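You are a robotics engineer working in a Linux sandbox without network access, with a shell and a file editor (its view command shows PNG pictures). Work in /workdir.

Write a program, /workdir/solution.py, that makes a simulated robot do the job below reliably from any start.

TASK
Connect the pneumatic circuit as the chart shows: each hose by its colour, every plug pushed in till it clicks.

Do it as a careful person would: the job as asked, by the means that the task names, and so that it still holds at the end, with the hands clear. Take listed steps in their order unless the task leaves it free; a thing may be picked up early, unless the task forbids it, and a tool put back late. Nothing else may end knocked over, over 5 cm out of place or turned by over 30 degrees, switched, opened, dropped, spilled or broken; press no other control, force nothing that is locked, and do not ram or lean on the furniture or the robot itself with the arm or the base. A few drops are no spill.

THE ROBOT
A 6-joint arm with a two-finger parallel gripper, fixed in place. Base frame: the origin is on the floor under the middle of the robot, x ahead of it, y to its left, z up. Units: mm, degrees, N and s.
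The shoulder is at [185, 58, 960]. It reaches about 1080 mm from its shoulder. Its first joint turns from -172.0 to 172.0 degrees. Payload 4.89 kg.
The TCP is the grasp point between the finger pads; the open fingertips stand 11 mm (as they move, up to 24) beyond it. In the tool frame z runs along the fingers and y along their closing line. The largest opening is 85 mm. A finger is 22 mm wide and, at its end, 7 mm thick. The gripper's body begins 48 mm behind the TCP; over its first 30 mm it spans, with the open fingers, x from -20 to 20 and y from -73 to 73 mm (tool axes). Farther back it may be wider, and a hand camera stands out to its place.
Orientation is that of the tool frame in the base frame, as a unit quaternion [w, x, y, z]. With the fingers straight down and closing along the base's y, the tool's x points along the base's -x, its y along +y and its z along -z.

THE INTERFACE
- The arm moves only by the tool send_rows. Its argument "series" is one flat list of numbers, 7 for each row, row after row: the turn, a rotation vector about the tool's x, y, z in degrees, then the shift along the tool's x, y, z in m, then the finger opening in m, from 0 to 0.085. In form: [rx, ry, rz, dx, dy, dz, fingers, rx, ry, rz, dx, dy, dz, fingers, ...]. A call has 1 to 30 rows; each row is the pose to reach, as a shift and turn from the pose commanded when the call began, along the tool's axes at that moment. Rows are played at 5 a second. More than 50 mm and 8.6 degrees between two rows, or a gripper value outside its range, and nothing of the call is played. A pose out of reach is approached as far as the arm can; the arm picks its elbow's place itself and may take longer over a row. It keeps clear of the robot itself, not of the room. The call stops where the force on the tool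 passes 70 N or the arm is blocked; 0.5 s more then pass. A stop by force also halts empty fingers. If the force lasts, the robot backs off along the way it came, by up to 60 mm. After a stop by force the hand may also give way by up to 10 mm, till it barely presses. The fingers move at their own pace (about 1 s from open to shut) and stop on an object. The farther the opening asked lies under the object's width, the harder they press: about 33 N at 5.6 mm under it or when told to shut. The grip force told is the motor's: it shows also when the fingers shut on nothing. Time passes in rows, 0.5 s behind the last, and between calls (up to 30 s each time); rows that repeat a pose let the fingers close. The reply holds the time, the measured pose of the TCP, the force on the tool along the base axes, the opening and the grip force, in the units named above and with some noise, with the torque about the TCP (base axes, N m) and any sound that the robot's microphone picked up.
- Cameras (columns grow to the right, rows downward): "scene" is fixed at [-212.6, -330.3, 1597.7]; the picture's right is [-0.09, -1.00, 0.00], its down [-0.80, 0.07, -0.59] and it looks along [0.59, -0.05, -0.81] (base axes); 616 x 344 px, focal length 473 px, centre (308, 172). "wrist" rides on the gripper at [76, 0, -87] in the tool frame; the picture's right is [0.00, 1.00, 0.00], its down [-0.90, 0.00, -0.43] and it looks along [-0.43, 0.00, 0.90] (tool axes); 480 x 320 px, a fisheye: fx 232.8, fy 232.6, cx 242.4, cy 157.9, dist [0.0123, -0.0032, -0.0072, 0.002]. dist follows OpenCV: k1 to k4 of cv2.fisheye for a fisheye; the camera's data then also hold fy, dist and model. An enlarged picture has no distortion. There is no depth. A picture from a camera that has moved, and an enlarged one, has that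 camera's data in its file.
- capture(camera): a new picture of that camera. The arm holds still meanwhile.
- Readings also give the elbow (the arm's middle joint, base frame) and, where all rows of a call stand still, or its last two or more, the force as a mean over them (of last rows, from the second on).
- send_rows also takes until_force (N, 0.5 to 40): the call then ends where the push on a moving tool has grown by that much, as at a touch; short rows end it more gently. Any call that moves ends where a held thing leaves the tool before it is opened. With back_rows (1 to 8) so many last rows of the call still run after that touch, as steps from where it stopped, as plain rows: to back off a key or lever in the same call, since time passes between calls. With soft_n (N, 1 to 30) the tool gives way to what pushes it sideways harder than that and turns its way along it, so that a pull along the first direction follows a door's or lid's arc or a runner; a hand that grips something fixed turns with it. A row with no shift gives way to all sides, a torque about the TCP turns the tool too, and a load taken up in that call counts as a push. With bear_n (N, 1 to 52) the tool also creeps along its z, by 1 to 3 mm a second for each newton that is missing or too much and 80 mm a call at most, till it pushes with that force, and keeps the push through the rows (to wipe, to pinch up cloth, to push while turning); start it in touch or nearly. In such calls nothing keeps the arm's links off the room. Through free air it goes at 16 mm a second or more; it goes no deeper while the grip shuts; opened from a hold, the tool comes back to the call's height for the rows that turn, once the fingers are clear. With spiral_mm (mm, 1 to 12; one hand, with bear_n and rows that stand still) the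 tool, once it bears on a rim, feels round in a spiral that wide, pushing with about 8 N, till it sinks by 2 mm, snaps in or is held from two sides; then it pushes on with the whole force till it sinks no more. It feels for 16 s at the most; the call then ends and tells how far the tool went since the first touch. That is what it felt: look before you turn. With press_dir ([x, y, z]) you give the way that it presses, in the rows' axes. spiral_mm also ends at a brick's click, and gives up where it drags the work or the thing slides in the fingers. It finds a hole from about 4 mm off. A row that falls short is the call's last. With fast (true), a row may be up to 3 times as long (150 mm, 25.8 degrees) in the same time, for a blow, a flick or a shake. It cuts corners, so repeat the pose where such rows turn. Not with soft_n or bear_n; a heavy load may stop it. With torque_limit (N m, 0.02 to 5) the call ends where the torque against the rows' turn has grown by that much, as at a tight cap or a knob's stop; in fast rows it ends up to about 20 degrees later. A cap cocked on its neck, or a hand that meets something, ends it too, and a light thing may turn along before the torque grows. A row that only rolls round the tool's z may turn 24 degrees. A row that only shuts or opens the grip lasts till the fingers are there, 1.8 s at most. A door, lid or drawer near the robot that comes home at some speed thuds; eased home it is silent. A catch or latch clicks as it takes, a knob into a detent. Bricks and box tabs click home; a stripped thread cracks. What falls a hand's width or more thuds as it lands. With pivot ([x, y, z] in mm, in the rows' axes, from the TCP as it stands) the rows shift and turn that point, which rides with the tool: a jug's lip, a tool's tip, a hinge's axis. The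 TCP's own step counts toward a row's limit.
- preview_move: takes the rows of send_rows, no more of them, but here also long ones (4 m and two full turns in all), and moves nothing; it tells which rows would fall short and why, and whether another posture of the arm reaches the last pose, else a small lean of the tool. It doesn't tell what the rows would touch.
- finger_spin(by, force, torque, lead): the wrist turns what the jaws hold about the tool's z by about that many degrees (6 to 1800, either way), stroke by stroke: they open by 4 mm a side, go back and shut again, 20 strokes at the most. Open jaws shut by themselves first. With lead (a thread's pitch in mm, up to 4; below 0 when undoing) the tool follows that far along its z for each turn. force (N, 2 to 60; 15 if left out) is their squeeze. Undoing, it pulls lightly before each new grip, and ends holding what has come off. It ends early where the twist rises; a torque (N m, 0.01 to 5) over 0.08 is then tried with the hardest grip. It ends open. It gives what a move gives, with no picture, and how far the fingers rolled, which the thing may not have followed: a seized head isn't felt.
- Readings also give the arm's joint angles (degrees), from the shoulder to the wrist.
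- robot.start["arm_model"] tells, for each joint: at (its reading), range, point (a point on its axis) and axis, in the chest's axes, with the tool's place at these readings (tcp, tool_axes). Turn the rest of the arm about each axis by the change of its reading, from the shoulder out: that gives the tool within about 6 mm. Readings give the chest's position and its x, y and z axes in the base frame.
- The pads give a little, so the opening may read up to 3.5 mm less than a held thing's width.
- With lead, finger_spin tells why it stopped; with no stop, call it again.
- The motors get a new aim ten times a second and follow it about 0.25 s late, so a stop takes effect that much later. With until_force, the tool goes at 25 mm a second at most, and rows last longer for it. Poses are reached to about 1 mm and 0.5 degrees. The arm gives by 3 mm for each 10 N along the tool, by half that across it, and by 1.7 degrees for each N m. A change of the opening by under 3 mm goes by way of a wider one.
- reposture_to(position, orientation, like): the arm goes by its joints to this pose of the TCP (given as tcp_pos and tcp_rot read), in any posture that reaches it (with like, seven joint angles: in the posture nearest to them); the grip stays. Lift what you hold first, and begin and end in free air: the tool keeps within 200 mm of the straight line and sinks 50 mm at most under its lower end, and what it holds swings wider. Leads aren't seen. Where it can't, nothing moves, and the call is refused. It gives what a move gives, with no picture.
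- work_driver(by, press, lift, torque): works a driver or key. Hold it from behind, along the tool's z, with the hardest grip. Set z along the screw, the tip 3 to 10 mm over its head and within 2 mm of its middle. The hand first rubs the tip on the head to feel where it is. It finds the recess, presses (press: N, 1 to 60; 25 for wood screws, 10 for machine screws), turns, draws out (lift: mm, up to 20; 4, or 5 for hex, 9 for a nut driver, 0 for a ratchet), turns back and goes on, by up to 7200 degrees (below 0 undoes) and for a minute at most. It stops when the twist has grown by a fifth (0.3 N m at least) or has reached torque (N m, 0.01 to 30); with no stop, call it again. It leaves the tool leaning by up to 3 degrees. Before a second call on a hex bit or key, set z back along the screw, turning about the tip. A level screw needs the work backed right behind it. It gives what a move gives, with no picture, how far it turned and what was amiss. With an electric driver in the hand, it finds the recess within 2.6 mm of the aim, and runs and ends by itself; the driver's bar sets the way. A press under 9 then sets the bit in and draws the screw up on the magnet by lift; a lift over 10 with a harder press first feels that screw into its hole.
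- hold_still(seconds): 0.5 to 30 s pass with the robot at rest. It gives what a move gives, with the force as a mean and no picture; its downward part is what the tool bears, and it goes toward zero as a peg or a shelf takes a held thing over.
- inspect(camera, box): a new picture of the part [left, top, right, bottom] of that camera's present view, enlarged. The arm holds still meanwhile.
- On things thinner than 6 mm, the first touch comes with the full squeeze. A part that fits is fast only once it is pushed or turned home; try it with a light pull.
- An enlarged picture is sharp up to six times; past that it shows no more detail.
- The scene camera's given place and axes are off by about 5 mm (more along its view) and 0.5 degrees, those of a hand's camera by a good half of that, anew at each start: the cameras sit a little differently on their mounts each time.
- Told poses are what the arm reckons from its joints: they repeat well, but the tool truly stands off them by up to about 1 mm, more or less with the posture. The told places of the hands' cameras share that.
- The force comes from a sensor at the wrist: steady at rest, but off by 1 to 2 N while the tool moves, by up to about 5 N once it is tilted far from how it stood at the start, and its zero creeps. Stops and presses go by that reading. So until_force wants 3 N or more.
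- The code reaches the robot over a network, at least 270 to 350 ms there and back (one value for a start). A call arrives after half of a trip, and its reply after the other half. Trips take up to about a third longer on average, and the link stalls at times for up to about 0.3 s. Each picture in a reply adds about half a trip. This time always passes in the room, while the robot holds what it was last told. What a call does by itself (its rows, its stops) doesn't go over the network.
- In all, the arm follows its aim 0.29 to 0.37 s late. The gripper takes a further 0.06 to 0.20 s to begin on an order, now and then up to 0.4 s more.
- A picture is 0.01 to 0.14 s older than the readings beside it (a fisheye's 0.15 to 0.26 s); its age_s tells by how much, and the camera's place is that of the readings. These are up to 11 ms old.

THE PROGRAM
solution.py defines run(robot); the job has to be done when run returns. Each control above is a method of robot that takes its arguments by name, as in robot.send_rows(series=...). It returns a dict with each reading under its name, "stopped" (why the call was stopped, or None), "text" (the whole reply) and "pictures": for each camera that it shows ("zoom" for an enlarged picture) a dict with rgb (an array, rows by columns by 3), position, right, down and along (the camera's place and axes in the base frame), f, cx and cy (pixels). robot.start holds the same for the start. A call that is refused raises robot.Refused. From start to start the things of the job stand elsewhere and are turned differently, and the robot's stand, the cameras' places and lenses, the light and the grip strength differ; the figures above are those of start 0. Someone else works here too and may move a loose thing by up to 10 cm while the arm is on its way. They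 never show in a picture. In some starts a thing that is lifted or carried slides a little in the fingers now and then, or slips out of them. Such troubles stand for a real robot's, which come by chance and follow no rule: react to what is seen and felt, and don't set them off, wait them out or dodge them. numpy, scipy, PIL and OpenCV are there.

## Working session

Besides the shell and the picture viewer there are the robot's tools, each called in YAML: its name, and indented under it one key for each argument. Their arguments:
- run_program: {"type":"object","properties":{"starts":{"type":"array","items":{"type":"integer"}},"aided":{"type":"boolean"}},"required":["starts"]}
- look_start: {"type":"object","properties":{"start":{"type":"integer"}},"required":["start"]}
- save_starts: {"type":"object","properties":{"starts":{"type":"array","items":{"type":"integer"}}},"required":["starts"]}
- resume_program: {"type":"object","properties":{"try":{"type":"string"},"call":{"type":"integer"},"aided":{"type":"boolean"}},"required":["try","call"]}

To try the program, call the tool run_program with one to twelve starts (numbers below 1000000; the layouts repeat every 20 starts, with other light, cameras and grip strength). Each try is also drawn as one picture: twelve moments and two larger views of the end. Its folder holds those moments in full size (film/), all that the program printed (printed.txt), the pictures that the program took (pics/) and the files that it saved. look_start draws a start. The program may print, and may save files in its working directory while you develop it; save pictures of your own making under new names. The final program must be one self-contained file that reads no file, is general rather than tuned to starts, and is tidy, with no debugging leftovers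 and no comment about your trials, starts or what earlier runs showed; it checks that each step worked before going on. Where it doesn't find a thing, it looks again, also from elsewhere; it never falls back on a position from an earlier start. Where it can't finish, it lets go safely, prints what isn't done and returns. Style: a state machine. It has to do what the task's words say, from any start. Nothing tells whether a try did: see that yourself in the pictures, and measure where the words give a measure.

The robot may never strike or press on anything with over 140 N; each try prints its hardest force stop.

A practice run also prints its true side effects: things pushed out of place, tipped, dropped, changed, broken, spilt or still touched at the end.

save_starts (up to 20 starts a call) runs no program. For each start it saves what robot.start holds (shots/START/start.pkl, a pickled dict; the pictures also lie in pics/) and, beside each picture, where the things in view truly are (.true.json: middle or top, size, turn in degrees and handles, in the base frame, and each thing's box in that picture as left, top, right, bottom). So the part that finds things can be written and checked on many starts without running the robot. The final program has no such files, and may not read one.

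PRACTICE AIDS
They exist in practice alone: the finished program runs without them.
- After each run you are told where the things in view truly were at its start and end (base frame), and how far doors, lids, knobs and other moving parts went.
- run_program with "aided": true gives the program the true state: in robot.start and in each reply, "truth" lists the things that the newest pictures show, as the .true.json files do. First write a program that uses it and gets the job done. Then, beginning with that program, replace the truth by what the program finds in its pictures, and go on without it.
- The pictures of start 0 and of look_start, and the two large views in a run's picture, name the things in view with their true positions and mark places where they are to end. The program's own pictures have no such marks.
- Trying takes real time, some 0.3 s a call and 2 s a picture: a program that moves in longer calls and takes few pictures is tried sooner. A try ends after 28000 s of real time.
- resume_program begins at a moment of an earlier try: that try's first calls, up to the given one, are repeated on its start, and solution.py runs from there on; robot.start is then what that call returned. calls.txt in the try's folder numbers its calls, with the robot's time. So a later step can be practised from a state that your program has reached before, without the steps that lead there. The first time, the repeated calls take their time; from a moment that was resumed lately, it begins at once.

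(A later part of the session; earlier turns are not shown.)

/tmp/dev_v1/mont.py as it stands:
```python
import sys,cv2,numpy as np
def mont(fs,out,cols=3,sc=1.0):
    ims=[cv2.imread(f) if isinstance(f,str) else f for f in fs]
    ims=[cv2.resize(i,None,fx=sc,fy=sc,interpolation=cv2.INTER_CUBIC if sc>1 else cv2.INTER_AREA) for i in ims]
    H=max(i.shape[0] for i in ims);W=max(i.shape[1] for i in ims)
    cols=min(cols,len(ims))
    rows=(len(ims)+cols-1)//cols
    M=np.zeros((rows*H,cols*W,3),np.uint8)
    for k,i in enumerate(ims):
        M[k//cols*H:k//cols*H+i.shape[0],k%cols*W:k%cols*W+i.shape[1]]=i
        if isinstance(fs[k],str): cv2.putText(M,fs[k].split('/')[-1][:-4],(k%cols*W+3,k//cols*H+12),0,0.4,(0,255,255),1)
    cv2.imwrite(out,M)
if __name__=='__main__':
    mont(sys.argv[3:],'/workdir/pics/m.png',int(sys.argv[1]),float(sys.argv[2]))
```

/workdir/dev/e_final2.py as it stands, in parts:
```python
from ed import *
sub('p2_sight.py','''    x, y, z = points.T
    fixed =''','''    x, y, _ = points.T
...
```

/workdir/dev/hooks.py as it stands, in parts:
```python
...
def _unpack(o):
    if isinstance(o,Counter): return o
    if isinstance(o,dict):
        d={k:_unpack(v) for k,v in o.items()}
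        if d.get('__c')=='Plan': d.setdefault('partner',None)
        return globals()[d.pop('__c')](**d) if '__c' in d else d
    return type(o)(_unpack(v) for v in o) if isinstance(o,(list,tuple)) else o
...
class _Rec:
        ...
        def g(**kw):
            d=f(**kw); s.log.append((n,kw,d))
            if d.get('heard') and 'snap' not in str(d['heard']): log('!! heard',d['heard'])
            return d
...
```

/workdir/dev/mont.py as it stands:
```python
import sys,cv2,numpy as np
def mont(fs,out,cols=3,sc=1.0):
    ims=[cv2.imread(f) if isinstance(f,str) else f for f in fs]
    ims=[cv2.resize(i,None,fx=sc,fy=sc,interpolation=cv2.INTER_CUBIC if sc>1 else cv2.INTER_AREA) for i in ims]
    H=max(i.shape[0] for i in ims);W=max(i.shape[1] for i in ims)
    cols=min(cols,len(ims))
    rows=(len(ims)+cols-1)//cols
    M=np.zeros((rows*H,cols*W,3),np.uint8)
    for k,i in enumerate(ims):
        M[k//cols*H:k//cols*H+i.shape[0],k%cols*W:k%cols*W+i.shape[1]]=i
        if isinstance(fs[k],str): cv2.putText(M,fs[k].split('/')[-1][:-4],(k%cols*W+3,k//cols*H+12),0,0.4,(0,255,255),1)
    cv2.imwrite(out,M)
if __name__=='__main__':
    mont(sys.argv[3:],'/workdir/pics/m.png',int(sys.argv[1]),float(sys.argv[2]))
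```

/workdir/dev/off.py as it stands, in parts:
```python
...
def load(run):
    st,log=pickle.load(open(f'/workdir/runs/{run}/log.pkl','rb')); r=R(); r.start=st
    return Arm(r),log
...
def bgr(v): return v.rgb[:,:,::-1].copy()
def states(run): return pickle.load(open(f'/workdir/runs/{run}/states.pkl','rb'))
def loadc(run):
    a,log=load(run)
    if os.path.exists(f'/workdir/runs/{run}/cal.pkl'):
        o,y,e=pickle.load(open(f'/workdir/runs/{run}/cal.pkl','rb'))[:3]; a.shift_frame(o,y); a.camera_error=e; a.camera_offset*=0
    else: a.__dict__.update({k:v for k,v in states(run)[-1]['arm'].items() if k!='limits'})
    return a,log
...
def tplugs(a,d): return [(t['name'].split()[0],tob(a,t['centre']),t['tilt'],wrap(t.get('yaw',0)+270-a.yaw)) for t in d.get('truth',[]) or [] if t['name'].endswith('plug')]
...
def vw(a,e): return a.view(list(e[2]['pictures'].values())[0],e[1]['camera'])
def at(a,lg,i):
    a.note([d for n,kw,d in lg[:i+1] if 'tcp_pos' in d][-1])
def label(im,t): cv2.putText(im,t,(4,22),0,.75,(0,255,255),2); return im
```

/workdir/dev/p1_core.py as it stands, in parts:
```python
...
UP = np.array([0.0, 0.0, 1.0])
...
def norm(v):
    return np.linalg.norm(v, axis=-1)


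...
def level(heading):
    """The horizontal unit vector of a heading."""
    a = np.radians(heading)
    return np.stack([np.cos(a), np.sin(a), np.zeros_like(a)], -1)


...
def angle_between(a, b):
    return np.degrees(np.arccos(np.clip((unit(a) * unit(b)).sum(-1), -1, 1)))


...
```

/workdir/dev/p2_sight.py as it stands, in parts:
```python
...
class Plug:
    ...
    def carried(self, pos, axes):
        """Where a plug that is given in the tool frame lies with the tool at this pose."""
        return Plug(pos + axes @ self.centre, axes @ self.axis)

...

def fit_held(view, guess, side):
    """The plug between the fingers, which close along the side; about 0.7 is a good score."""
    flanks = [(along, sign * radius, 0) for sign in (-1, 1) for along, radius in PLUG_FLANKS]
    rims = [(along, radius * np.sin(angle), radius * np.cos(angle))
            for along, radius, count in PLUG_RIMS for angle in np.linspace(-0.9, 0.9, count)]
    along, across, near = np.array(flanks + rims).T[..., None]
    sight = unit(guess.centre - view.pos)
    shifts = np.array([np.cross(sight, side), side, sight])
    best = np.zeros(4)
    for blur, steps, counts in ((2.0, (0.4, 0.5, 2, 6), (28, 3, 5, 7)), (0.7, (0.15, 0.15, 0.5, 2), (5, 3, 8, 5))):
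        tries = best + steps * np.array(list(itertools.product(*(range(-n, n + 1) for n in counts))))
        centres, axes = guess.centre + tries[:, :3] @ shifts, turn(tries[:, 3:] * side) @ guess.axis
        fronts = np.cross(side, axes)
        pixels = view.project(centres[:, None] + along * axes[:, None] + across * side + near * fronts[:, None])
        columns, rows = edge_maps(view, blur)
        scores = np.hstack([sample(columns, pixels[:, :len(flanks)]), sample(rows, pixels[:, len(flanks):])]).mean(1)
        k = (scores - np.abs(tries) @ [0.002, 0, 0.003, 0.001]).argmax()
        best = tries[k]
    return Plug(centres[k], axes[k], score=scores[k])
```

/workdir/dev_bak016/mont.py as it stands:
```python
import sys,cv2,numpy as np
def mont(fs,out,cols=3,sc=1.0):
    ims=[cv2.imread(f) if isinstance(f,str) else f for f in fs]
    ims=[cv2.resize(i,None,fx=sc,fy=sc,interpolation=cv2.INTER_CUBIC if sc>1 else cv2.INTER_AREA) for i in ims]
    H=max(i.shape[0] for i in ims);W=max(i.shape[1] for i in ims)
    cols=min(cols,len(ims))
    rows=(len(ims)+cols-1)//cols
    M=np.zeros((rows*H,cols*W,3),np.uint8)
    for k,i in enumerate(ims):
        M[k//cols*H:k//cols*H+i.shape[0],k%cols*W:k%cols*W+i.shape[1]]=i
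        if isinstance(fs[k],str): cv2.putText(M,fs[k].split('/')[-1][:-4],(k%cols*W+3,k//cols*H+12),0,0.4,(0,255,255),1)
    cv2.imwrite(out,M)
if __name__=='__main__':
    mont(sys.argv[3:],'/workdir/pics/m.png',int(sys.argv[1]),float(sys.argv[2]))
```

run_program:
  starts: [50,51,52,53,54,55,56,57,58,59,60,65]
  aided: true

```text
start 50: the program ran to its end; ended at 747 s after 342 calls; force stops 0; side effects: none; picture: runs/036_start50/film.png
truly, at the start (base frame, mm): red hose middle [229.0, -770.0, 743.0]; red hose plug middle [186.0, -671.0, 747.0], turned -143.0 degrees; red hose plug middle [145.0, -703.0, 747.0], turned -143.0 degrees; blue hose middle [591.0, -186.0, 743.0]; blue hose plug middle [569.0, -81.0, 747.0], turned -154.0 degrees; blue hose plug middle [522.0, -104.0, 747.0], turned -154.0 degrees; black hose middle [272.0, -675.0, 743.0]; black hose plug middle [217.0, -582.0, 747.0], turned -136.0 degrees; black hose plug middle [180.0, -618.0, 747.0], turned -136.0 degrees; orange hose middle [583.0, -299.0, 743.0]; orange hose plug middle [533.0, -203.0, 747.0], turned -139.0 degrees; orange hose plug middle [494.0, -238.0, 747.0], turned -139.0 degrees
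truly, at the end (base frame, mm): red hose middle [444.0, -369.0, 842.0]; red hose plug middle [436.0, -301.0, 805.0], turned -75.0 degrees; red hose plug middle [351.0, -386.0, 805.0], turned -26.0 degrees; blue hose middle [405.0, -462.0, 824.0]; blue hose plug middle [312.0, -425.0, 805.0], turned 162.0 degrees; blue hose plug middle [430.0, -433.0, 805.0], turned -156.0 degrees; black hose middle [534.0, -460.0, 828.0]; black hose plug middle [490.0, -374.0, 805.0], turned -112.0 degrees; black hose plug middle [550.0, -448.0, 815.0], turned 103.0 degrees; orange hose middle [337.0, -555.0, 817.0]; orange hose plug middle [273.0, -464.0, 805.0], turned 158.0 degrees; orange hose plug middle [421.0, -579.0, 816.0], turned 138.0 degrees
All eight plugs have clicked in.

start 51: the program ran to its end; ended at 1068 s after 439 calls; force stops 0; side effects: none; picture: runs/036_start51/film.png
truly, at the start (base frame, mm): red hose middle [145.0, -751.0, 743.0]; red hose plug middle [111.0, -649.0, 747.0], turned -147.0 degrees; red hose plug middle [67.0, -677.0, 747.0], turned -147.0 degrees; blue hose middle [645.0, -127.0, 743.0]; blue hose plug middle [584.0, -38.0, 747.0], turned -132.0 degrees; blue hose plug middle [549.0, -77.0, 747.0], turned -132.0 degrees; black hose middle [285.0, -652.0, 743.0]; black hose plug middle [201.0, -580.0, 747.0], turned -110.0 degrees; black hose plug middle [184.0, -629.0, 747.0], turned -110.0 degrees; orange hose middle [666.0, -282.0, 743.0]; orange hose plug middle [563.0, -251.0, 747.0], turned -120.0 degrees
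truly, at the end (base frame, mm): red hose middle [443.0, -362.0, 843.0]; red hose plug middle [436.0, -301.0, 806.0], turned -61.0 degrees; red hose plug middle [350.0, -386.0, 806.0], turned -30.0 degrees; blue hose middle [356.0, -457.0, 829.0]; blue hose plug middle [431.0, -433.0, 806.0], turned -157.0 degrees; blue hose plug middle [312.0, -425.0, 805.0], turned 173.0 degrees; black hose middle [575.0, -408.0, 819.0]; black hose plug middle [490.0, -374.0, 805.0], turned -155.0 degrees; black hose plug middle [550.0, -448.0, 815.0], turned -80.0 degrees; orange hose middle [346.0, -556.0, 814.0]; orange hose plug middle [274.0, -464.0, 806.0], turned 57.0 degrees; orange hose plug middle [420.0, -578.0, 815.0], turned -141.0 degrees
Setback: a move ended early (stopped in row 13: the held thing left the tool; the commanded pose is now the measured one)
Setback: a move ended early (stopped in row 12: the held thing left the tool; the commanded pose is now the measured one)
All eight plugs have clicked in.

start 52: the program ran to its end; ended at 761 s after 357 calls; force stops 0; side effects: none; picture: runs/036_start52/film.png
truly, at the start (base frame, mm): red hose middle [290.0, -554.0, 743.0]; red hose plug middle [209.0, -483.0, 747.0], turned -117.0 degrees; red hose plug middle [185.0, -529.0, 747.0], turned -117.0 degrees; blue hose middle [756.0, -179.0, 745.0]; blue hose plug middle [743.0, -75.0, 747.0], turned -161.0 degrees; blue hose plug middle [702.0, -85.0, 747.0], turned -163.0 degrees; black hose middle [383.0, -531.0, 743.0]; black hose plug middle [303.0, -454.0, 747.0], turned -108.0 degrees; black hose plug middle [287.0, -503.0, 747.0], turned -108.0 degrees; orange hose middle [748.0, -203.0, 745.0]; orange hose plug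 middle [668.0, -126.0, 747.0], turned -123.0 degrees; orange hose plug middle [644.0, -183.0, 747.0], turned -117.0 degrees
truly, at the end (base frame, mm): red hose middle [572.0, -308.0, 840.0]; red hose plug middle [492.0, -315.0, 805.0], turned -160.0 degrees; red hose plug middle [577.0, -230.0, 806.0], turned -77.0 degrees; blue hose middle [552.0, -324.0, 823.0]; blue hose plug middle [452.0, -354.0, 806.0], turned -109.0 degrees; blue hose plug middle [573.0, -363.0, 806.0], turned -110.0 degrees; black hose middle [713.0, -343.0, 816.0]; black hose plug middle [632.0, -303.0, 805.0], turned 174.0 degrees; black hose plug middle [692.0, -378.0, 816.0], turned -76.0 degrees; orange hose middle [475.0, -495.0, 824.0]; orange hose plug middle [561.0, -508.0, 815.0], turned -179.0 degrees; orange hose plug middle [414.0, -393.0, 805.0], turned -106.0 degrees
All eight plugs have clicked in.

start 53: the program ran to its end; ended at 722 s after 343 calls; force stops 0; side effects: none; picture: runs/036_start53/film.png
truly, at the start (base frame, mm): red hose middle [162.0, -666.0, 743.0]; red hose plug middle [78.0, -599.0, 747.0], turned -115.0 degrees; red hose plug middle [56.0, -646.0, 747.0], turned -115.0 degrees; blue hose middle [745.0, -252.0, 743.0]; blue hose plug middle [674.0, -170.0, 747.0], turned -126.0 degrees; blue hose plug middle [644.0, -213.0, 747.0], turned -126.0 degrees; black hose middle [280.0, -663.0, 743.0]; black hose plug middle [239.0, -563.0, 747.0], turned -144.0 degrees; black hose plug middle [198.0, -594.0, 747.0], turned -144.0 degrees; orange hose middle [676.0, -322.0, 743.0]; orange hose plug middle [607.0, -240.0, 747.0], turned -126.0 degrees; orange hose plug middle [576.0, -281.0, 747.0], turned -126.0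 degrees
truly, at the end (base frame, mm): red hose middle [445.0, -365.0, 844.0]; red hose plug middle [436.0, -301.0, 806.0], turned -63.0 degrees; red hose plug middle [351.0, -386.0, 805.0], turned -21.0 degrees; blue hose middle [410.0, -392.0, 831.0]; blue hose plug middle [311.0, -424.0, 806.0], turned -140.0 degrees; blue hose plug middle [430.0, -434.0, 805.0], turned -107.0 degrees; black hose middle [565.0, -422.0, 814.0]; black hose plug middle [550.0, -448.0, 815.0], turned -76.0 degrees; black hose plug middle [490.0, -374.0, 805.0], turned -93.0 degrees; orange hose middle [331.0, -569.0, 829.0]; orange hose plug middle [420.0, -578.0, 815.0], turned -166.0 degrees; orange hose plug middle [273.0, -464.0, 805.0], turned -145.0 degrees
All eight plugs have clicked in.

start 54: the program ran to its end; ended at 879 s after 407 calls; force stops 0; side effects: none; picture: runs/036_start54/film.png
truly, at the start (base frame, mm): red hose middle [298.0, -649.0, 745.0]; red hose plug middle [222.0, -571.0, 747.0], turned -125.0 degrees; red hose plug middle [197.0, -616.0, 747.0], turned -121.0 degrees; blue hose middle [764.0, -355.0, 744.0]; blue hose plug middle [717.0, -263.0, 747.0], turned -145.0 degrees; blue hose plug middle [674.0, -292.0, 747.0], turned -145.0 degrees; black hose middle [345.0, -623.0, 745.0]; black hose plug middle [329.0, -526.0, 748.0], turned 2.0 degrees; black hose plug middle [268.0, -553.0, 747.0], turned 53.0 degrees; orange hose middle [719.0, -254.0, 743.0]; orange hose plug middle [674.0, -157.0, 747.0], turned -141.0 degrees; orange hose plug middle [634.0, -189.0, 747.0], turned -141.0 degrees
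truly, at the end (base frame, mm): red hose middle [583.0, -378.0, 848.0]; red hose plug middle [577.0, -301.0, 805.0], turned -103.0 degrees; red hose plug middle [492.0, -386.0, 805.0], turned 10.0 degrees; blue hose middle [524.0, -393.0, 810.0]; blue hose plug middle [572.0, -434.0, 805.0], turned -29.0 degrees; blue hose plug middle [453.0, -425.0, 805.0], turned -16.0 degrees; black hose middle [668.0, -462.0, 828.0]; black hose plug middle [691.0, -449.0, 816.0], turned -112.0 degrees; black hose plug middle [631.0, -374.0, 805.0], turned 91.0 degrees; orange hose middle [484.0, -559.0, 816.0]; orange hose plug middle [561.0, -579.0, 816.0], turned -150.0 degrees; orange hose plug middle [414.0, -464.0, 805.0], turned -58.0 degrees
Setback: a move ended early (stopped in row 13: the held thing left the tool; the commanded pose is now the measured one)
Setback: a move ended early (stopped in row 13: the held thing left the tool; the commanded pose is now the measured one)
Setback: a move ended early (stopped in row 11: the held thing left the tool; the commanded pose is now the measured one)
All eight plugs have clicked in.

start 55: the program ran to its end; ended at 743 s after 369 calls; force stops 0; side effects: none; picture: runs/036_start55/film.png
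truly, at the start (base frame, mm): red hose middle [312.0, -638.0, 743.0]; red hose plug middle [294.0, -532.0, 747.0], turned -156.0 degrees; red hose plug middle [246.0, -552.0, 747.0], turned -156.0 degrees; blue hose middle [842.0, -43.0, 743.0]; blue hose plug middle [764.0, 31.0, 747.0], turned -120.0 degrees; blue hose plug middle [738.0, -14.0, 747.0], turned -120.0 degrees; black hose middle [434.0, -524.0, 743.0]; black hose plug middle [375.0, -434.0, 747.0], turned -133.0 degrees; black hose plug middle [339.0, -472.0, 747.0], turned -133.0 degrees; orange hose middle [813.0, -253.0, 743.0]; orange hose plug middle [756.0, -162.0, 747.0], turned -134.0 degrees; orange hose plug middle [720.0, -199.0, 747.0], turned -134.0 degrees
truly, at the end (base frame, mm): red hose middle [622.0, -269.0, 844.0]; red hose plug middle [612.0, -195.0, 805.0], turned -124.0 degrees; red hose plug middle [528.0, -280.0, 805.0], turned -3.0 degrees; blue hose middle [584.0, -286.0, 815.0]; blue hose plug middle [607.0, -327.0, 805.0], turned 44.0 degrees; blue hose plug middle [487.0, -319.0, 806.0], turned 175.0 degrees; black hose middle [724.0, -317.0, 814.0]; black hose plug middle [666.0, -268.0, 805.0], turned 172.0 degrees; black hose plug middle [727.0, -342.0, 815.0], turned -108.0 degrees; orange hose middle [514.0, -460.0, 824.0]; orange hose plug middle [597.0, -472.0, 815.0], turned -150.0 degrees; orange hose plug middle [450.0, -358.0, 805.0], turned -110.0 degrees
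All eight plugs have clicked in.

start 56: the program ran to its end; ended at 742 s after 350 calls; force stops 0; side effects: none; picture: runs/036_start56/film.png
truly, at the start (base frame, mm): red hose middle [208.0, -627.0, 743.0]; red hose plug middle [133.0, -550.0, 747.0], turned -122.0 degrees; red hose plug middle [105.0, -594.0, 747.0], turned -122.0 degrees; blue hose middle [746.0, -117.0, 743.0]; blue hose plug middle [667.0, -44.0, 747.0], turned -119.0 degrees; blue hose plug middle [642.0, -90.0, 747.0], turned -119.0 degrees; black hose middle [327.0, -634.0, 743.0]; black hose plug middle [271.0, -542.0, 747.0], turned -135.0 degrees; black hose plug middle [234.0, -579.0, 747.0], turned -135.0 degrees; orange hose middle [702.0, -279.0, 743.0]; orange hose plug middle [634.0, -195.0, 747.0], turned -127.0 degrees; orange hose plug middle [602.0, -237.0, 747.0], turned -127.0 degrees
truly, at the end (base frame, mm): red hose middle [479.0, -335.0, 852.0]; red hose plug middle [471.0, -266.0, 805.0], turned -90.0 degrees; red hose plug middle [386.0, -351.0, 805.0], turned 8.0 degrees; blue hose middle [447.0, -356.0, 836.0]; blue hose plug middle [347.0, -390.0, 806.0], turned -106.0 degrees; blue hose plug middle [466.0, -398.0, 805.0], turned -116.0 degrees; black hose middle [608.0, -367.0, 816.0]; black hose plug middle [525.0, -339.0, 805.0], turned -157.0 degrees; black hose plug middle [585.0, -413.0, 815.0], turned -87.0 degrees; orange hose middle [366.0, -534.0, 828.0]; orange hose plug middle [455.0, -543.0, 815.0], turned -165.0 degrees; orange hose plug middle [308.0, -429.0, 805.0], turned -143.0 degrees
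All eight plugs have clicked in.

start 57: the program ran to its end; ended at 831 s after 359 calls; force stops 0; side effects: none; picture: runs/036_start57/film.png
truly, at the start (base frame, mm): red hose middle [295.0, -760.0, 743.0]; red hose plug middle [258.0, -659.0, 747.0], turned -146.0 degrees; red hose plug middle [215.0, -688.0, 747.0], turned -146.0 degrees; blue hose middle [757.0, -181.0, 743.0]; blue hose plug middle [707.0, -86.0, 747.0], turned -139.0 degrees; blue hose plug middle [668.0, -120.0, 747.0], turned -139.0 degrees; black hose middle [286.0, -603.0, 743.0]; black hose plug middle [213.0, -524.0, 747.0], turned -124.0 degrees; black hose plug middle [184.0, -567.0, 747.0], turned -124.0 degrees; orange hose middle [689.0, -337.0, 743.0]; orange hose plug middle [633.0, -245.0, 747.0], turned -135.0 degrees; orange hose plug middle [596.0, -282.0, 747.0], turned -135.0 degrees; circuit chart middle [764.0, -592.0, 873.0], turned -124.0 degrees
truly, at the end (base frame, mm): red hose middle [503.0, -378.0, 845.0]; red hose plug middle [421.0, -386.0, 805.0], turned -129.0 degrees; red hose plug middle [506.0, -301.0, 805.0], turned -109.0 degrees; blue hose middle [477.0, -386.0, 848.0]; blue hose plug middle [501.0, -433.0, 805.0], turned 35.0 degrees; blue hose plug middle [383.0, -425.0, 805.0], turned -180.0 degrees; black hose middle [646.0, -388.0, 832.0]; black hose plug middle [621.0, -448.0, 815.0], turned -76.0 degrees; black hose plug middle [561.0, -374.0, 805.0], turned 2.0 degrees; orange hose middle [413.0, -552.0, 813.0]; orange hose plug middle [344.0, -463.0, 806.0], turned 171.0 degrees; orange hose plug middle [491.0, -579.0, 815.0], turned 130.0 degrees
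All eight plugs have clicked in.

start 58: the program ran to its end; ended at 1171 s after 552 calls; force stops 0; side effects: none; picture: runs/036_start58/film.png
truly, at the start (base frame, mm): red hose middle [203.0, -733.0, 743.0]; red hose plug middle [165.0, -633.0, 747.0], turned -145.0 degrees; red hose plug middle [122.0, -662.0, 747.0], turned -145.0 degrees; blue hose middle [732.0, -205.0, 743.0]; blue hose plug middle [643.0, -145.0, 747.0], turned -110.0 degrees; blue hose plug middle [625.0, -194.0, 747.0], turned -110.0 degrees; black hose middle [241.0, -618.0, 743.0]; black hose plug middle [179.0, -531.0, 747.0], turned -131.0 degrees; black hose plug middle [145.0, -570.0, 747.0], turned -131.0 degrees; orange hose middle [583.0, -283.0, 743.0]; orange hose plug middle [523.0, -194.0, 747.0], turned -132.0 degrees; orange hose plug middle [489.0, -232.0, 747.0], turned -132.0 degrees
truly, at the end (base frame, mm): red hose middle [438.0, -375.0, 829.0]; red hose plug middle [436.0, -301.0, 805.0], turned -77.0 degrees; red hose plug middle [351.0, -386.0, 805.0], turned 15.0 degrees; blue hose middle [394.0, -383.0, 821.0]; blue hose plug middle [312.0, -425.0, 805.0], turned -154.0 degrees; blue hose plug middle [431.0, -433.0, 805.0], turned -59.0 degrees; black hose middle [565.0, -437.0, 824.0]; black hose plug middle [550.0, -448.0, 815.0], turned -66.0 degrees; black hose plug middle [490.0, -374.0, 805.0], turned -106.0 degrees; orange hose middle [323.0, -563.0, 869.0]; orange hose plug middle [420.0, -578.0, 816.0], turned -167.0 degrees; orange hose plug middle [273.0, -463.0, 806.0], turned -72.0 degrees
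Setback: the blue plug does not go home in A
All eight plugs have clicked in.

start 59: the program ran to its end; ended at 794 s after 379 calls; force stops 0; side effects: none; picture: runs/036_start59/film.png
truly, at the start (base frame, mm): red hose middle [218.0, -571.0, 743.0]; red hose plug middle [158.0, -481.0, 747.0], turned -132.0 degrees; red hose plug middle [124.0, -520.0, 747.0], turned -132.0 degrees; blue hose middle [829.0, -158.0, 743.0]; blue hose plug middle [768.0, -68.0, 747.0], turned -132.0 degrees; blue hose plug middle [734.0, -107.0, 747.0], turned -132.0 degrees; black hose middle [327.0, -488.0, 743.0]; black hose plug middle [239.0, -421.0, 747.0], turned -107.0 degrees; black hose plug middle [224.0, -471.0, 747.0], turned -107.0 degrees; orange hose middle [657.0, -159.0, 743.0]; orange hose plug middle [630.0, -56.0, 747.0], turned -153.0 degrees; orange hose plug middle [583.0, -79.0, 747.0], turned -153.0 degrees; yellow cloth middle [65.0, -691.0, 757.0], its own corners [[189.0, -675.0, 745.0], [69.0, -555.0, 745.0], [-56.0, -693.0, 745.0], [81.0, -810.0, 745.0]], 45% lying open; grey wash tub middle [129.0, -752.0, 762.0], turned -135.0 degrees; blue cloth middle [194.0, -812.0, 757.0], its own corners [[320.0, -808.0, 745.0], [169.0, -720.0, 745.0], [67.0, -823.0, 745.0], [173.0, -932.0, 745.0]], 44% lying open; lens cleaner bottle middle [-98.0, -757.0, 784.0], turned -135.0 degrees
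truly, at the end (base frame, mm): red hose middle [538.0, -273.0, 843.0]; red hose plug middle [457.0, -280.0, 805.0], turned -162.0 degrees; red hose plug middle [542.0, -195.0, 805.0], turned -60.0 degrees; blue hose middle [517.0, -293.0, 822.0]; blue hose plug middle [418.0, -318.0, 806.0], turned 165.0 degrees; blue hose plug middle [537.0, -327.0, 805.0], turned -102.0 degrees; black hose middle [675.0, -328.0, 826.0]; black hose plug middle [656.0, -342.0, 815.0], turned -75.0 degrees; black hose plug middle [596.0, -268.0, 805.0], turned -90.0 degrees; orange hose middle [440.0, -463.0, 829.0]; orange hose plug middle [526.0, -472.0, 815.0], turned -163.0 degrees; orange hose plug middle [379.0, -358.0, 805.0], turned -141.0 degrees
All eight plugs have clicked in.

start 60: the program ran to its end; ended at 741 s after 354 calls; force stops 0; side effects: none; picture: runs/036_start60/film.png
truly, at the start (base frame, mm): red hose middle [262.0, -723.0, 743.0]; red hose plug middle [202.0, -634.0, 747.0], turned -132.0 degrees; red hose plug middle [167.0, -673.0, 747.0], turned -132.0 degrees; blue hose middle [695.0, -125.0, 743.0]; blue hose plug middle [641.0, -32.0, 747.0], turned -136.0 degrees; blue hose plug middle [603.0, -68.0, 747.0], turned -136.0 degrees; black hose middle [259.0, -554.0, 743.0]; black hose plug middle [175.0, -482.0, 747.0], turned -106.0 degrees; black hose plug middle [160.0, -532.0, 747.0], turned -106.0 degrees; orange hose middle [661.0, -318.0, 743.0]; orange hose plug middle [625.0, -221.0, 747.0], turned -154.0 degrees; orange hose plug middle [578.0, -244.0, 747.0], turned -154.0 degrees; circuit chart middle [704.0, -529.0, 873.0], turned -136.0 degrees
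truly, at the end (base frame, mm): red hose middle [467.0, -341.0, 838.0]; red hose plug middle [385.0, -350.0, 806.0], turned -128.0 degrees; red hose plug middle [471.0, -266.0, 805.0], turned -102.0 degrees; blue hose middle [431.0, -346.0, 824.0]; blue hose plug middle [466.0, -398.0, 805.0], turned 41.0 degrees; blue hose plug middle [347.0, -389.0, 806.0], turned 170.0 degrees; black hose middle [610.0, -371.0, 825.0]; black hose plug middle [525.0, -339.0, 806.0], turned -150.0 degrees; black hose plug middle [585.0, -413.0, 816.0], turned -72.0 degrees; orange hose middle [390.0, -512.0, 810.0]; orange hose plug middle [308.0, -428.0, 805.0], turned 168.0 degrees; orange hose plug middle [455.0, -543.0, 815.0], turned 143.0 degrees; circuit chart middle [704.0, -529.0, 873.0], turned -136.0 degrees
All eight plugs have clicked in.

start 65: the program ran to its end; ended at 810 s after 380 calls; force stops 0; side effects: none; picture: runs/036_start65/film.png
truly, at the start (base frame, mm): red hose middle [370.0, -591.0, 743.0]; red hose plug middle [305.0, -505.0, 747.0], turned -129.0 degrees; red hose plug middle [272.0, -546.0, 747.0], turned -129.0 degrees; blue hose middle [821.0, -160.0, 743.0]; blue hose plug middle [748.0, -81.0, 747.0], turned -123.0 degrees; blue hose plug middle [719.0, -125.0, 747.0], turned -123.0 degrees; black hose middle [394.0, -468.0, 743.0]; black hose plug middle [314.0, -390.0, 747.0], turned -106.0 degrees; black hose plug middle [300.0, -440.0, 747.0], turned -106.0 degrees; orange hose middle [675.0, -100.0, 743.0]; orange hose plug middle [623.0, -12.0, 747.0], turned -145.0 degrees; orange hose plug middle [580.0, -42.0, 747.0], turned -145.0 degrees; yellow cloth middle [100.0, -656.0, 757.0], its own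 corners [[224.0, -639.0, 745.0], [105.0, -520.0, 745.0], [-21.0, -657.0, 745.0], [117.0, -775.0, 745.0]], 45% lying open; grey wash tub middle [165.0, -716.0, 762.0], turned -135.0 degrees; blue cloth middle [230.0, -777.0, 757.0], its own corners [[356.0, -772.0, 745.0], [205.0, -685.0, 745.0], [103.0, -787.0, 745.0], [209.0, -897.0, 745.0]], 44% lying open
truly, at the end (base frame, mm): red hose middle [585.0, -237.0, 843.0]; red hose plug middle [577.0, -160.0, 805.0], turned -139.0 degrees; red hose plug middle [492.0, -245.0, 806.0], turned 0.0 degrees; blue hose middle [554.0, -253.0, 813.0]; blue hose plug middle [452.0, -284.0, 806.0], turned -104.0 degrees; blue hose plug middle [572.0, -292.0, 805.0], turned -118.0 degrees; black hose middle [691.0, -303.0, 835.0]; black hose plug middle [692.0, -307.0, 815.0], turned -70.0 degrees; black hose plug middle [631.0, -233.0, 805.0], turned -89.0 degrees; orange hose middle [500.0, -406.0, 810.0]; orange hose plug middle [415.0, -323.0, 806.0], turned -174.0 degrees; orange hose plug middle [561.0, -437.0, 815.0], turned 141.0 degrees
All eight plugs have clicked in.
```

```bash
cd /workdir/runs; for d in 036_*; do echo "== $d: $(grep -h ' tug' $d/log.txt | awk '{printf "%s/%s ", $(NF-1),$NF}') | toe $(grep -h ' toe' $d/log.txt | awk '{printf "%.1f ", $NF}')"; grep '!!' $d/log.txt | cut -c1-110; done
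```

```text
== 036_start50: 0.50/-7.16 0.30/-6.66 0.30/-6.76 0.30/-6.80 0.20/-6.17 0.40/-6.75 0.40/-7.24 0.40/-6.22  | toe 1.9 3.2 2.4 3.1 3.4 0.4 2.5 2.3 
== 036_start51: 0.30/-5.32 0.40/-6.42 0.50/-6.66 0.50/-7.58 0.40/-6.13 0.50/-6.16 0.40/-6.94 0.30/-4.68  | toe 3.5 2.9 3.5 1.8 3.0 5.5 5.7 2.8 3.2 3.7 
199 !! heard thud
199 !! setback a move ended early (stopped in row 13: the held thing left the tool; the commanded pose is now 
299 !! sweep 60 0
313 !! sweep 0 45
352 !! setback a move ended early (stopped in row 12: the held thing left the tool; the commanded pose is now 
== 036_start52: 0.30/-6.57 0.60/-6.25 0.40/-6.19 0.50/-6.43 0.40/-6.26 0.40/-6.52 0.60/-5.42 0.30/-6.17  | toe 1.1 1.2 2.3 1.3 1.6 2.1 1.8 2.4 
== 036_start53: 0.40/-6.07 0.30/-4.58 0.40/-7.14 0.40/-7.90 0.30/-7.06 0.40/-6.89 0.30/-4.74 0.40/-7.91  | toe 3.3 3.9 3.9 2.7 3.5 3.2 4.8 4.1 
== 036_start54: 0.50/-4.58 0.30/-6.97 0.60/-6.89 0.40/-8.29 0.30/-7.45 0.40/-4.69 0.30/-7.09 0.30/-6.99  | toe 4.5 2.5 3.1 3.5 4.2 3.6 4.1 3.4 
120 !! heard thud
120 !! setback a move ended early (stopped in row 13: the held thing left the tool; the commanded pose is now 
140 !! setback a move ended early (stopped in row 13: the held thing left the tool; the commanded pose is now 
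280 !! setback a move ended early (stopped in row 11: the held thing left the tool; the commanded pose is now 
== 036_start55: 0.20/-6.20 0.10/-6.51 0.60/-5.22 0.50/-6.71 0.40/-6.56 0.40/-4.59 0.40/-5.89 0.40/-6.49  | toe 2.4 2.9 1.7 2.1 2.9 2.5 2.5 2.6 
== 036_start56: 0.30/-5.72 0.50/-6.65 0.30/-6.47 0.40/-6.56 0.40/-5.00 0.40/-7.58 0.30/-5.46 0.20/-6.94  | toe 3.9 3.0 3.7 3.2 3.3 2.7 3.9 4.3 
== 036_start57: 0.40/-7.58 0.20/-7.11 0.40/-6.62 0.40/-6.12 0.30/-5.67 0.20/-5.83 0.60/-5.94 0.30/-5.12  | toe 1.9 3.8 3.6 2.9 2.6 3.4 3.9 2.5 
== 036_start58: 0.40/-5.40 0.40/-6.31 0.50/-6.69 0.30/-7.02 0.30/-8.16 0.70/-7.20 0.40/-5.95 0.50/-8.04 0.30/-4.71  | toe 3.7 3.1 3.4 2.9 3.4 6.7 12.7 12.7 12.7 12.7 12.8 13.0 2.6 2.8 3.0 5.6 2.7 
220 !! heard pop
221 !! heard thud
255 !! sweep 0 0
266 !! sweep 60 0
274 !! sweep -60 0
284 !! sweep 0 -45
297 !! sweep 180 0
306 !! sweep 0 -90
319 !! setback the blue plug does not go home in A
320 !! put down [-170.    0.    7.] [array([157.1,   8.9, 250. ]), array([-148.5,    6.7,  213.8]), array([-16
374 !! empty again B
393 !! pinch [158.  124.2  27. ] [201.5 107.6  45. ] 0.48 3.20
394 !! put down [430. 270.   7.] [array([201.4, 108.5, 250. ]), array([395.9, 270. , 220. ]), array([395.9, 27
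408 !! search
528 !! sweep 0 0
== 036_start59: 0.30/-6.21 0.50/-6.86 0.40/-6.65 0.40/-5.18 0.90/-7.96 0.30/-7.05 0.60/-4.89 0.30/-6.17 0.40/-6.17  | toe 3.5 3.1 2.6 2.4 3.2 3.1 6.1 2.9 3.0 2.3 
220 !! tug 0.90 -7.96
222 !! heard pop
226 !! sweep 0 0
275 !! sweep 0 0
== 036_start60: 0.50/-6.56 0.30/-6.99 0.40/-6.60 0.40/-6.69 0.40/-7.27 0.60/-7.25 0.40/-5.62 0.30/-4.93  | toe 3.8 3.3 3.3 3.3 4.5 3.4 3.0 6.5 3.8 
334 !! sweep 0 0
== 036_start65: 0.50/-6.99 0.40/-5.58 0.40/-6.91 0.30/-6.63 0.60/-6.29 0.30/-7.08 0.40/-6.36 0.50/-6.10  | toe 3.2 2.9 3.1 3.1 3.5 2.4 3.2 3.2 
165 !! pinch [-177.    31.5    7. ] [-151.8   68.1   25. ] 4.37 3.20
166 !! put down [-215.  120.    7.] [array([-151.7,   68.6,  250. ]), array([-182.4,  120. ,  220. ]), array([
```

```bash
cd /workdir/dev; awk '$1>=180 && $1<=285' ../runs/036_start58/log.txt | grep -v push | cut -c1-165; cat > t39.py <<'EOF'
exec(open('off.py').read())
run=sys.argv[1]; a,lg=loadc(run)
ims=[]
for i in map(int,sys.argv[2:]):
    while lg[i][0]!='inspect': i+=1
    ims.append(label(cv2.resize(bgr(vw(a,lg[i])),(390,390)),str(i)))
    print(i,[(t[0],t[1].round().tolist(),t[2]) for t in tplugs(a,lg[i][2]) if t[0] in('blue','orange')])
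mont(ims,'v.png',4)
EOF
python3 t39.py 036_start58 176 205 212 216 228 254 265 370
```

```text
185 chart [124.6 336.5   0.    1. ] True
191 PLAN t=388 blue [-210.1   57.4    7. ] hd -65 rise 0 sc 1.30 slant 38 jaws 25 gcost 0.6 -> IN h -15 cost 5.2 spot [-170.   15.] -165
193    pregrasp 1.30 [ 0.5 -0.1  0. ] 0.29
196    closed 14.00 39.70 [-2.1  1.8 -1.5] [ 0.1  0.1 -0.3]
197   leg [-216.6   71.1  135.9] [-2.5  1.8 -2.4] 14.00
198   leg [-146.5   99.5  462.9] [-0.5  2.1 -3.9] 14.00
199   leg [-171.8  -10.6  462.7] [ 0.4  1.8 -3.9] 14.00
200   leg [115.9  83.7 130.7] [-0.4  2.2 -3.5] 14.00
204    held 0.68 [-0.7 -0.5 -0.4] 2.00 ring [ 0.  -0.4]
208    probe (0, 0) 3.00 5.54
212    toe 3.36
217    tug 0.30 -8.16
220 !! heard pop
221 !! heard thud
232 PLAN t=474 blue [-157.6   15.2    7. ] hd -143 rise 0 sc 1.30 slant 52 jaws 25 gcost 0.6 -> A h -75 cost 2.3
234    pregrasp 1.30 [0. 0. 0.] 0.14
237    closed 13.50 40.40 [-1.9  2.6 -3.6] [-0.5  0.5 -0.3]
238   leg [-143.8   25.9  134.2] [-1.9  2.3 -4.5] 13.50
240   leg [178.6 -16.6 133.8] [ 1.2  1.2 -1.5] 13.50
243    held 0.66 [-4.5 -0.4 -2.2] 0.00 ring [-0.5  0.2]
245    probe (0, 0) 3.31 4.61
249    toe 6.65
254    held 0.64 [-2.3  0.2  0.5] 6.00 ring [0.  0.2]
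255 !! sweep 0 0
260    probe (0, 0) 2.90 5.36
262    toe 12.66
266    held 0.65 [-0.   0.3 -0. ] 0.00 ring [0.  0.4]
266 !! sweep 60 0
269    probe (0, 0) 2.99 5.91
271    toe 12.73
274    held 0.66 [-0.2  0.1  0.5] 0.00 ring [-0.5  0.4]
274 !! sweep -60 0
277    probe (0, 0) 2.39 8.18
279    toe 12.68
284    held 0.66 [ 0.2  0.4 -0.4] 0.00 ring [0. 0.]
284 !! sweep 0 -45
178 [('blue', [-257.0, 36.0, 7.0], 90), ('blue', [-209.0, 57.0, 7.0], 90), ('orange', [207.0, 184.0, 75.0], 1), ('orange', [230.0, -1.0, 66.0], 3)]
221 [('blue', [-157.0, 15.0, 8.0], 87), ('blue', [97.0, 90.0, 65.0], 0), ('orange', [208.0, 184.0, 76.0], 4), ('orange', [144.0, 139.0, 27.0], 90)]
221 [('blue', [-157.0, 15.0, 8.0], 87), ('blue', [97.0, 90.0, 65.0], 0), ('orange', [208.0, 184.0, 76.0], 4), ('orange', [144.0, 139.0, 27.0], 90)]
221 [('blue', [-157.0, 15.0, 8.0], 87), ('blue', [97.0, 90.0, 65.0], 0), ('orange', [208.0, 184.0, 76.0], 4), ('orange', [144.0, 139.0, 27.0], 90)]
229 [('blue', [-157.0, 15.0, 8.0], 87), ('blue', [97.0, 90.0, 65.0], 0), ('orange', [208.0, 184.0, 76.0], 4), ('orange', [144.0, 139.0, 27.0], 90)]
265 [('blue', [177.0, -6.0, 89.0], 3), ('blue', [98.0, 90.0, 65.0], 0), ('orange', [208.0, 184.0, 76.0], 4), ('orange', [144.0, 139.0, 27.0], 90)]
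265 [('blue', [177.0, -6.0, 89.0], 3), ('blue', [98.0, 90.0, 65.0], 0), ('orange', [208.0, 184.0, 76.0], 4), ('orange', [144.0, 139.0, 27.0], 90)]
371 [('blue', [176.0, -0.0, 65.0], 1), ('blue', [98.0, 90.0, 65.0], 0), ('orange', [208.0, 184.0, 76.0], 4), ('orange', [144.0, 139.0, 27.0], 90)]
```

View /workdir/dev/v.png

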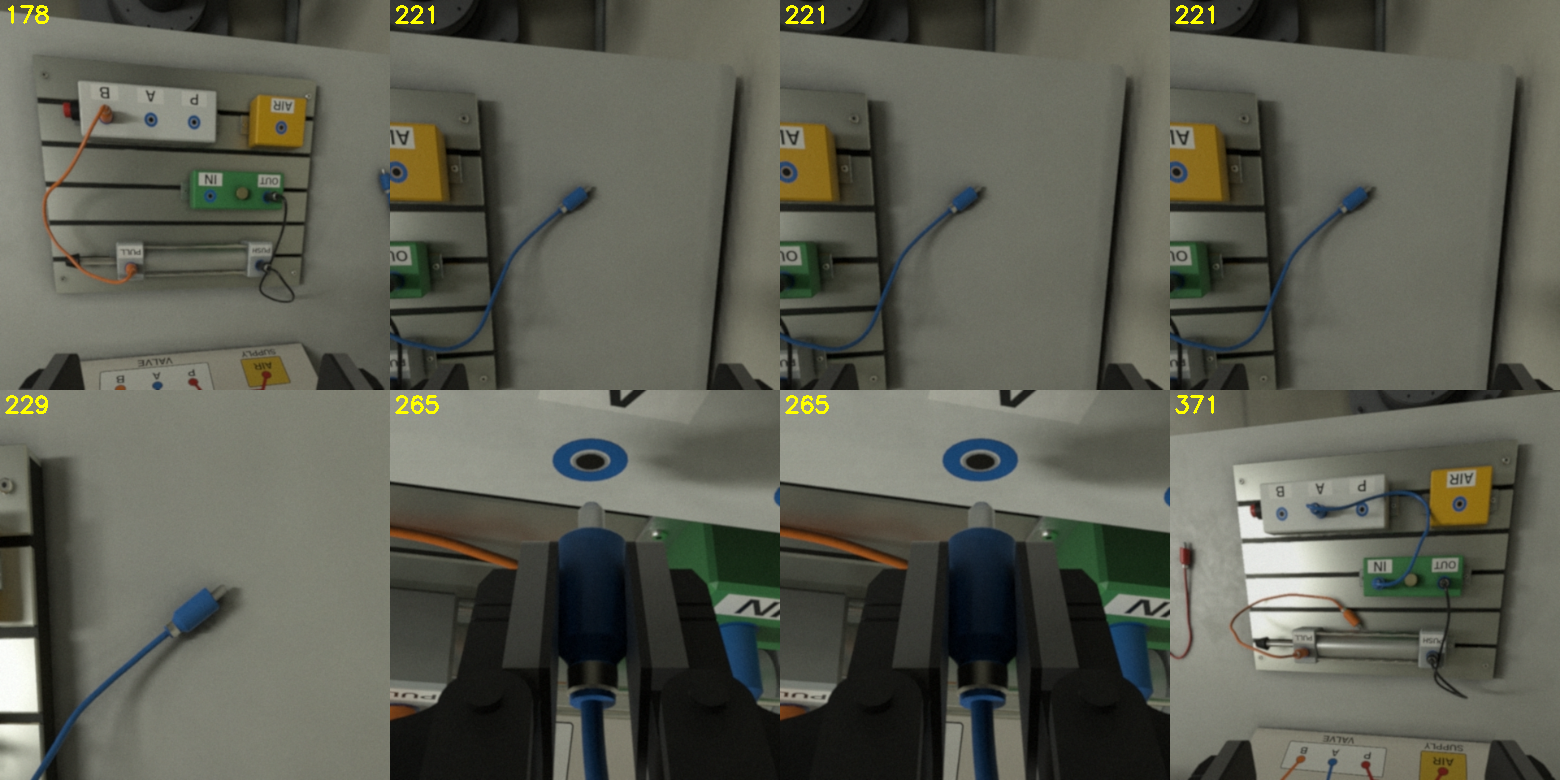

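```bash
cd /workdir/dev; cat ../runs/0{16,20,25,36}_*/log.txt | grep ' probe' | awk '{print $3,$4}' | sort | uniq -c; cat > t40.py <<'EOF'
exec(open('off.py').read())
rows=[]
for run in sorted(glob.glob('../runs/016_*')+glob.glob('../runs/02[05]_*')+glob.glob('../runs/036_*')):
    run=run[8:]; a,lg=loadc(run); S=states(run)
    for k,(s,n) in enumerate(zip(S,S[1:])):
        if s['state']!='line_up': continue
        I=[i for i in range(s['i'],n['i']) if lg[i][0]=='inspect']
        if not I: continue
        i=I[0]; at(a,lg,i); g=_unpack(s['job']['grasp']).held; plan=s['job']['plan']
        guess=g.carried(a.pos,a.axes); T=[t for t in tplugs(a,lg[i][2]) if norm(t[1]-guess.centre)<18]
        if not T: continue
        rows.append(dict(run=run,i=i,view=vw(a,lg[i]),guess=guess,side=a.axes[:,1],true=T[0],h=plan['heading'],port=plan['port'],slant=round(90-angle_between(g.axis,UP))))
pickle.dump(rows,open('held.pkl','wb'))
E=[]
for r in rows:
    f=fit_held(r['view'],r['guess'],r['side']); B=np.array([level(r['h']),level(r['h']+90),UP]).T
    e=(f.centre-r['true'][1])@B; d=(r['true'][1]-r['guess'].centre)@B; E.append([*e,*d,r['slant']])
    if abs(e[0])>2.2 or abs(d[0])>2.5 or abs(d[2])>3: print(r['run'],r['i'],r['true'][0],r['slant'],'score %.2f'%f.score,'err',e,'true-guess',d,'tilt',r['true'][2],round(angle_between(f.axis,-UP)))
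E=np.array(E); print(len(E),E.mean(0),E.std(0),Counter(E[:,6]))
EOF
time python3 t40.py
```

```text
      5 (-2, 0)
      1 (-4, 0)
      2 (0, -2)
    307 (0, 0)
      2 (0, 2)
      5 (2, 0)
      2 (4, 0)
016_start20 222 blue 45 score 0.52 err [-6.  -0.4 -3. ] true-guess [0.6 0.4 1.8] tilt 0 0
016_start21 149 black 45 score 0.71 err [-4.7 -0.3 -1.7] true-guess [0.9 1.3 0.1] tilt 4 2
016_start21 230 black 45 score 0.68 err [-0.4  1.8 -0.1] true-guess [ 3.1 -0.7  2.7] tilt 3 2
016_start24 117 black 45 score 0.53 err [ 7.  -0.9 -2.5] true-guess [-6.3  0.6  1.5] tilt 21 2
016_start24 418 red 45 score 0.66 err [-2.3 -0.1 -0.8] true-guess [ 0.7 -0.1 -1. ] tilt 4 4
016_start27 79 orange 45 score 0.73 err [-3.5 -0.9 -0. ] true-guess [ 0.5  0.8 -0.1] tilt 4 2
016_start27 123 black 38 score 0.74 err [-0.8 -0.8 -0.2] true-guess [ 4.9  0.5 -1.9] tilt 20 20
016_start3 319 red 38 score 0.60 err [ 3.6 -0.3 -1.1] true-guess [-0.   0.5  0.2] tilt 0 0
016_start30 259 blue 45 score 0.73 err [-0.3 -1.8 -0.9] true-guess [-2.7  1.2  0.6] tilt 1 0
020_start26 143 black 45 score 0.68 err [-2.6 -0.1 -1.5] true-guess [0.3 0.8 0.2] tilt 4 2
020_start26 212 blue 45 score 0.69 err [-2.8  1.5 -1. ] true-guess [-0.  -1.  -0.4] tilt 3 0
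020_start31 80 orange 45 score 0.70 err [-2.8 -0.2 -0.6] true-guess [ 0.7  0.6 -1.6] tilt 1 2
020_start36 207 blue 45 score 0.69 err [ 0.5 -0.   0.1] true-guess [-3.  -0.1 -0.1] tilt 1 0
020_start37 80 orange 45 score 0.68 err [-2.9 -0.1 -0.3] true-guess [ 0.4  0.1 -0.2] tilt 3 2
020_start37 189 blue 45 score 0.64 err [-2.7  0.2 -1.1] true-guess [ 0.4 -0.  -0.2] tilt 3 4
020_start38 242 blue 52 score 0.67 err [-3.9 -0.3 -1.6] true-guess [-0.1  0.2  0.7] tilt 4 2
025_start45 151 black 45 score 0.70 err [-1.1 -0.3 -1.8] true-guess [0.9 0.1 3.4] tilt 1 0
025_start45 220 blue 45 score 0.71 err [ 0.5  0.4 -1.7] true-guess [-0.7 -0.   3. ] tilt 1 0
036_start51 262 blue 45 score 0.62 err [ 3.2 -0.7 -0.5] true-guess [-1.6  0.1  0.4] tilt 1 4
036_start51 296 blue 45 score 0.62 err [ 3.5 -1.5 -0.4] true-guess [-4.   1.   0.6] tilt 1 2
036_start51 415 red 52 score 0.69 err [-2.3 -1.  -1.1] true-guess [ 0.6  0.3 -0.4] tilt 0 0
036_start53 246 blue 45 score 0.68 err [-2.8 -0.8 -2. ] true-guess [1.3 0.2 1.7] tilt 5 0
036_start56 204 blue 45 score 0.70 err [-0.3 -0.1 -0.2] true-guess [-2.7  0.5  0.2] tilt 1 0
036_start58 242 blue 52 score 0.66 err [-6.  -0.5 -2.2] true-guess [ 1.4  0.1 -0. ] tilt 7 0
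036_start58 253 blue 52 score 0.64 err [-5.5 -0.2 -2.1] true-guess [5.4 0.4 2.5] tilt 10 6
036_start58 265 blue 58 score 0.65 err [-6.  -0.1 -3.4] true-guess [6.  0.5 3.4] tilt 3 0
036_start58 273 blue 58 score 0.66 err [-5.2 -0.6 -2.2] true-guess [5.  0.7 2.7] tilt 4 0
036_start58 283 blue 58 score 0.66 err [-6.  -0.8 -3.3] true-guess [6.2 1.1 2.9] tilt 4 0
036_start58 296 blue 58 score 0.66 err [-5.5 -0.7 -3.4] true-guess [5.5 0.6 3.3] tilt 3 0
036_start58 305 blue 58 score 0.66 err [-5.8 -0.1 -2.6] true-guess [5.8 0.1 2.6] tilt 3 0
036_start58 318 blue 58 score 0.67 err [-5.7 -1.  -3.5] true-guess [5.9 1.1 3.1] tilt 3 0
036_start59 264 blue 45 score 0.63 err [-3.  -0.2 -1.5] true-guess [1.  0.6 1.2] tilt 5 2
036_start59 274 blue 45 score 0.62 err [-3.6  0.7 -1.7] true-guess [ 3.2 -0.6  0.9] tilt 7 0
310 [-0.4 -0.1 -0.5  0.1  0.   0.3 45.2] [1.4 0.7 0.8 1.3 0.5 0.9 2.9] Counter({np.float64(45.0): 270, np.float64(38.0): 18, np.float64(52.0): 16, np.float64(58.0): 6})
real	3m44.049s
user	2m57.947s
sys	0m45.326s
```

```bash
cd /workdir/dev; nproc; cat > t41.py <<'EOF'
exec(open('off.py').read())
import inspect as _i, multiprocessing as mp
cv2.setNumThreads(1)
rows=pickle.load(open('held.pkl','rb'))
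rows=[r for r in rows if not (r['run']=='036_start58' and 250<r['i']<330)]
src=open('p2_sight.py').read(); src=src[src.index('def fit_held'):]
def one(job):
    pri,k=job; r=rows[k]; g=dict(globals()); exec(src.replace('[0.002, 0, 0.003, 0.001]',str(pri)),g)
    f=g['fit_held'](r['view'],r['guess'],r['side']); B=np.array([level(r['h']),level(r['h']+90),UP]).T
    return [*(f.centre-r['true'][1])@B,f.score]
if __name__=='__main__':
  with mp.get_context('fork').Pool(os.cpu_count()) as P:
    for pri in eval(sys.argv[1]):
        E=np.array(P.map(one,[(pri,k) for k in range(len(rows))]))
        print(pri,'mean',E.mean(0),'std %.2f %.2f'%(E[:,0].std(),E[:,2].std()),'>2:',(abs(E[:,0])>2).sum(),'>3:',[(rows[k]['run'][1:3]+'/'+rows[k]['run'][9:],rows[k]['i'],round(float(E[k,0]),1),round(float(E[k,3]),2)) for k in np.flatnonzero(abs(E[:,0])>3)],'low',(E[:,3]<0.62).sum(),flush=True)
EOF
OMP_NUM_THREADS=1 OPENBLAS_NUM_THREADS=1 timeout 560 python3 t41.py "[[0.002,0,0.008,0.001],[0.002,0,0.015,0.001],[0.002,0,0.025,0.001]]"
```

```text
2
[0.002, 0, 0.008, 0.001] mean [-0.1 -0.1 -0.4  0.7] std 0.95 0.74 >2: 14 >3: [('16/24', 117, 6.5, 0.53), ('16/27', 79, -3.0, 0.73), ('16/3', 319, 3.6, 0.6), ('20/38', 242, -3.4, 0.67), ('36/51', 262, 3.2, 0.62), ('36/51', 296, 3.5, 0.62), ('36/58', 242, -4.5, 0.66), ('36/59', 274, -3.1, 0.62)] low 14
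[0.002, 0, 0.015, 0.001] mean [-0.  -0.1 -0.4  0.7] std 0.89 0.75 >2: 10 >3: [('16/24', 117, 6.5, 0.53), ('16/3', 319, 3.1, 0.6), ('36/51', 296, 4.0, 0.62), ('36/58', 242, -3.2, 0.64), ('36/59', 274, -3.1, 0.62)] low 18
[0.002, 0, 0.025, 0.001] mean [ 0.  -0.1 -0.4  0.7] std 0.92 0.76 >2: 9 >3: [('16/21', 230, -3.4, 0.64), ('16/24', 117, 6.5, 0.53), ('16/27', 123, -4.8, 0.69), ('36/51', 296, 4.0, 0.62), ('36/59', 274, -3.1, 0.62)] low 19
```

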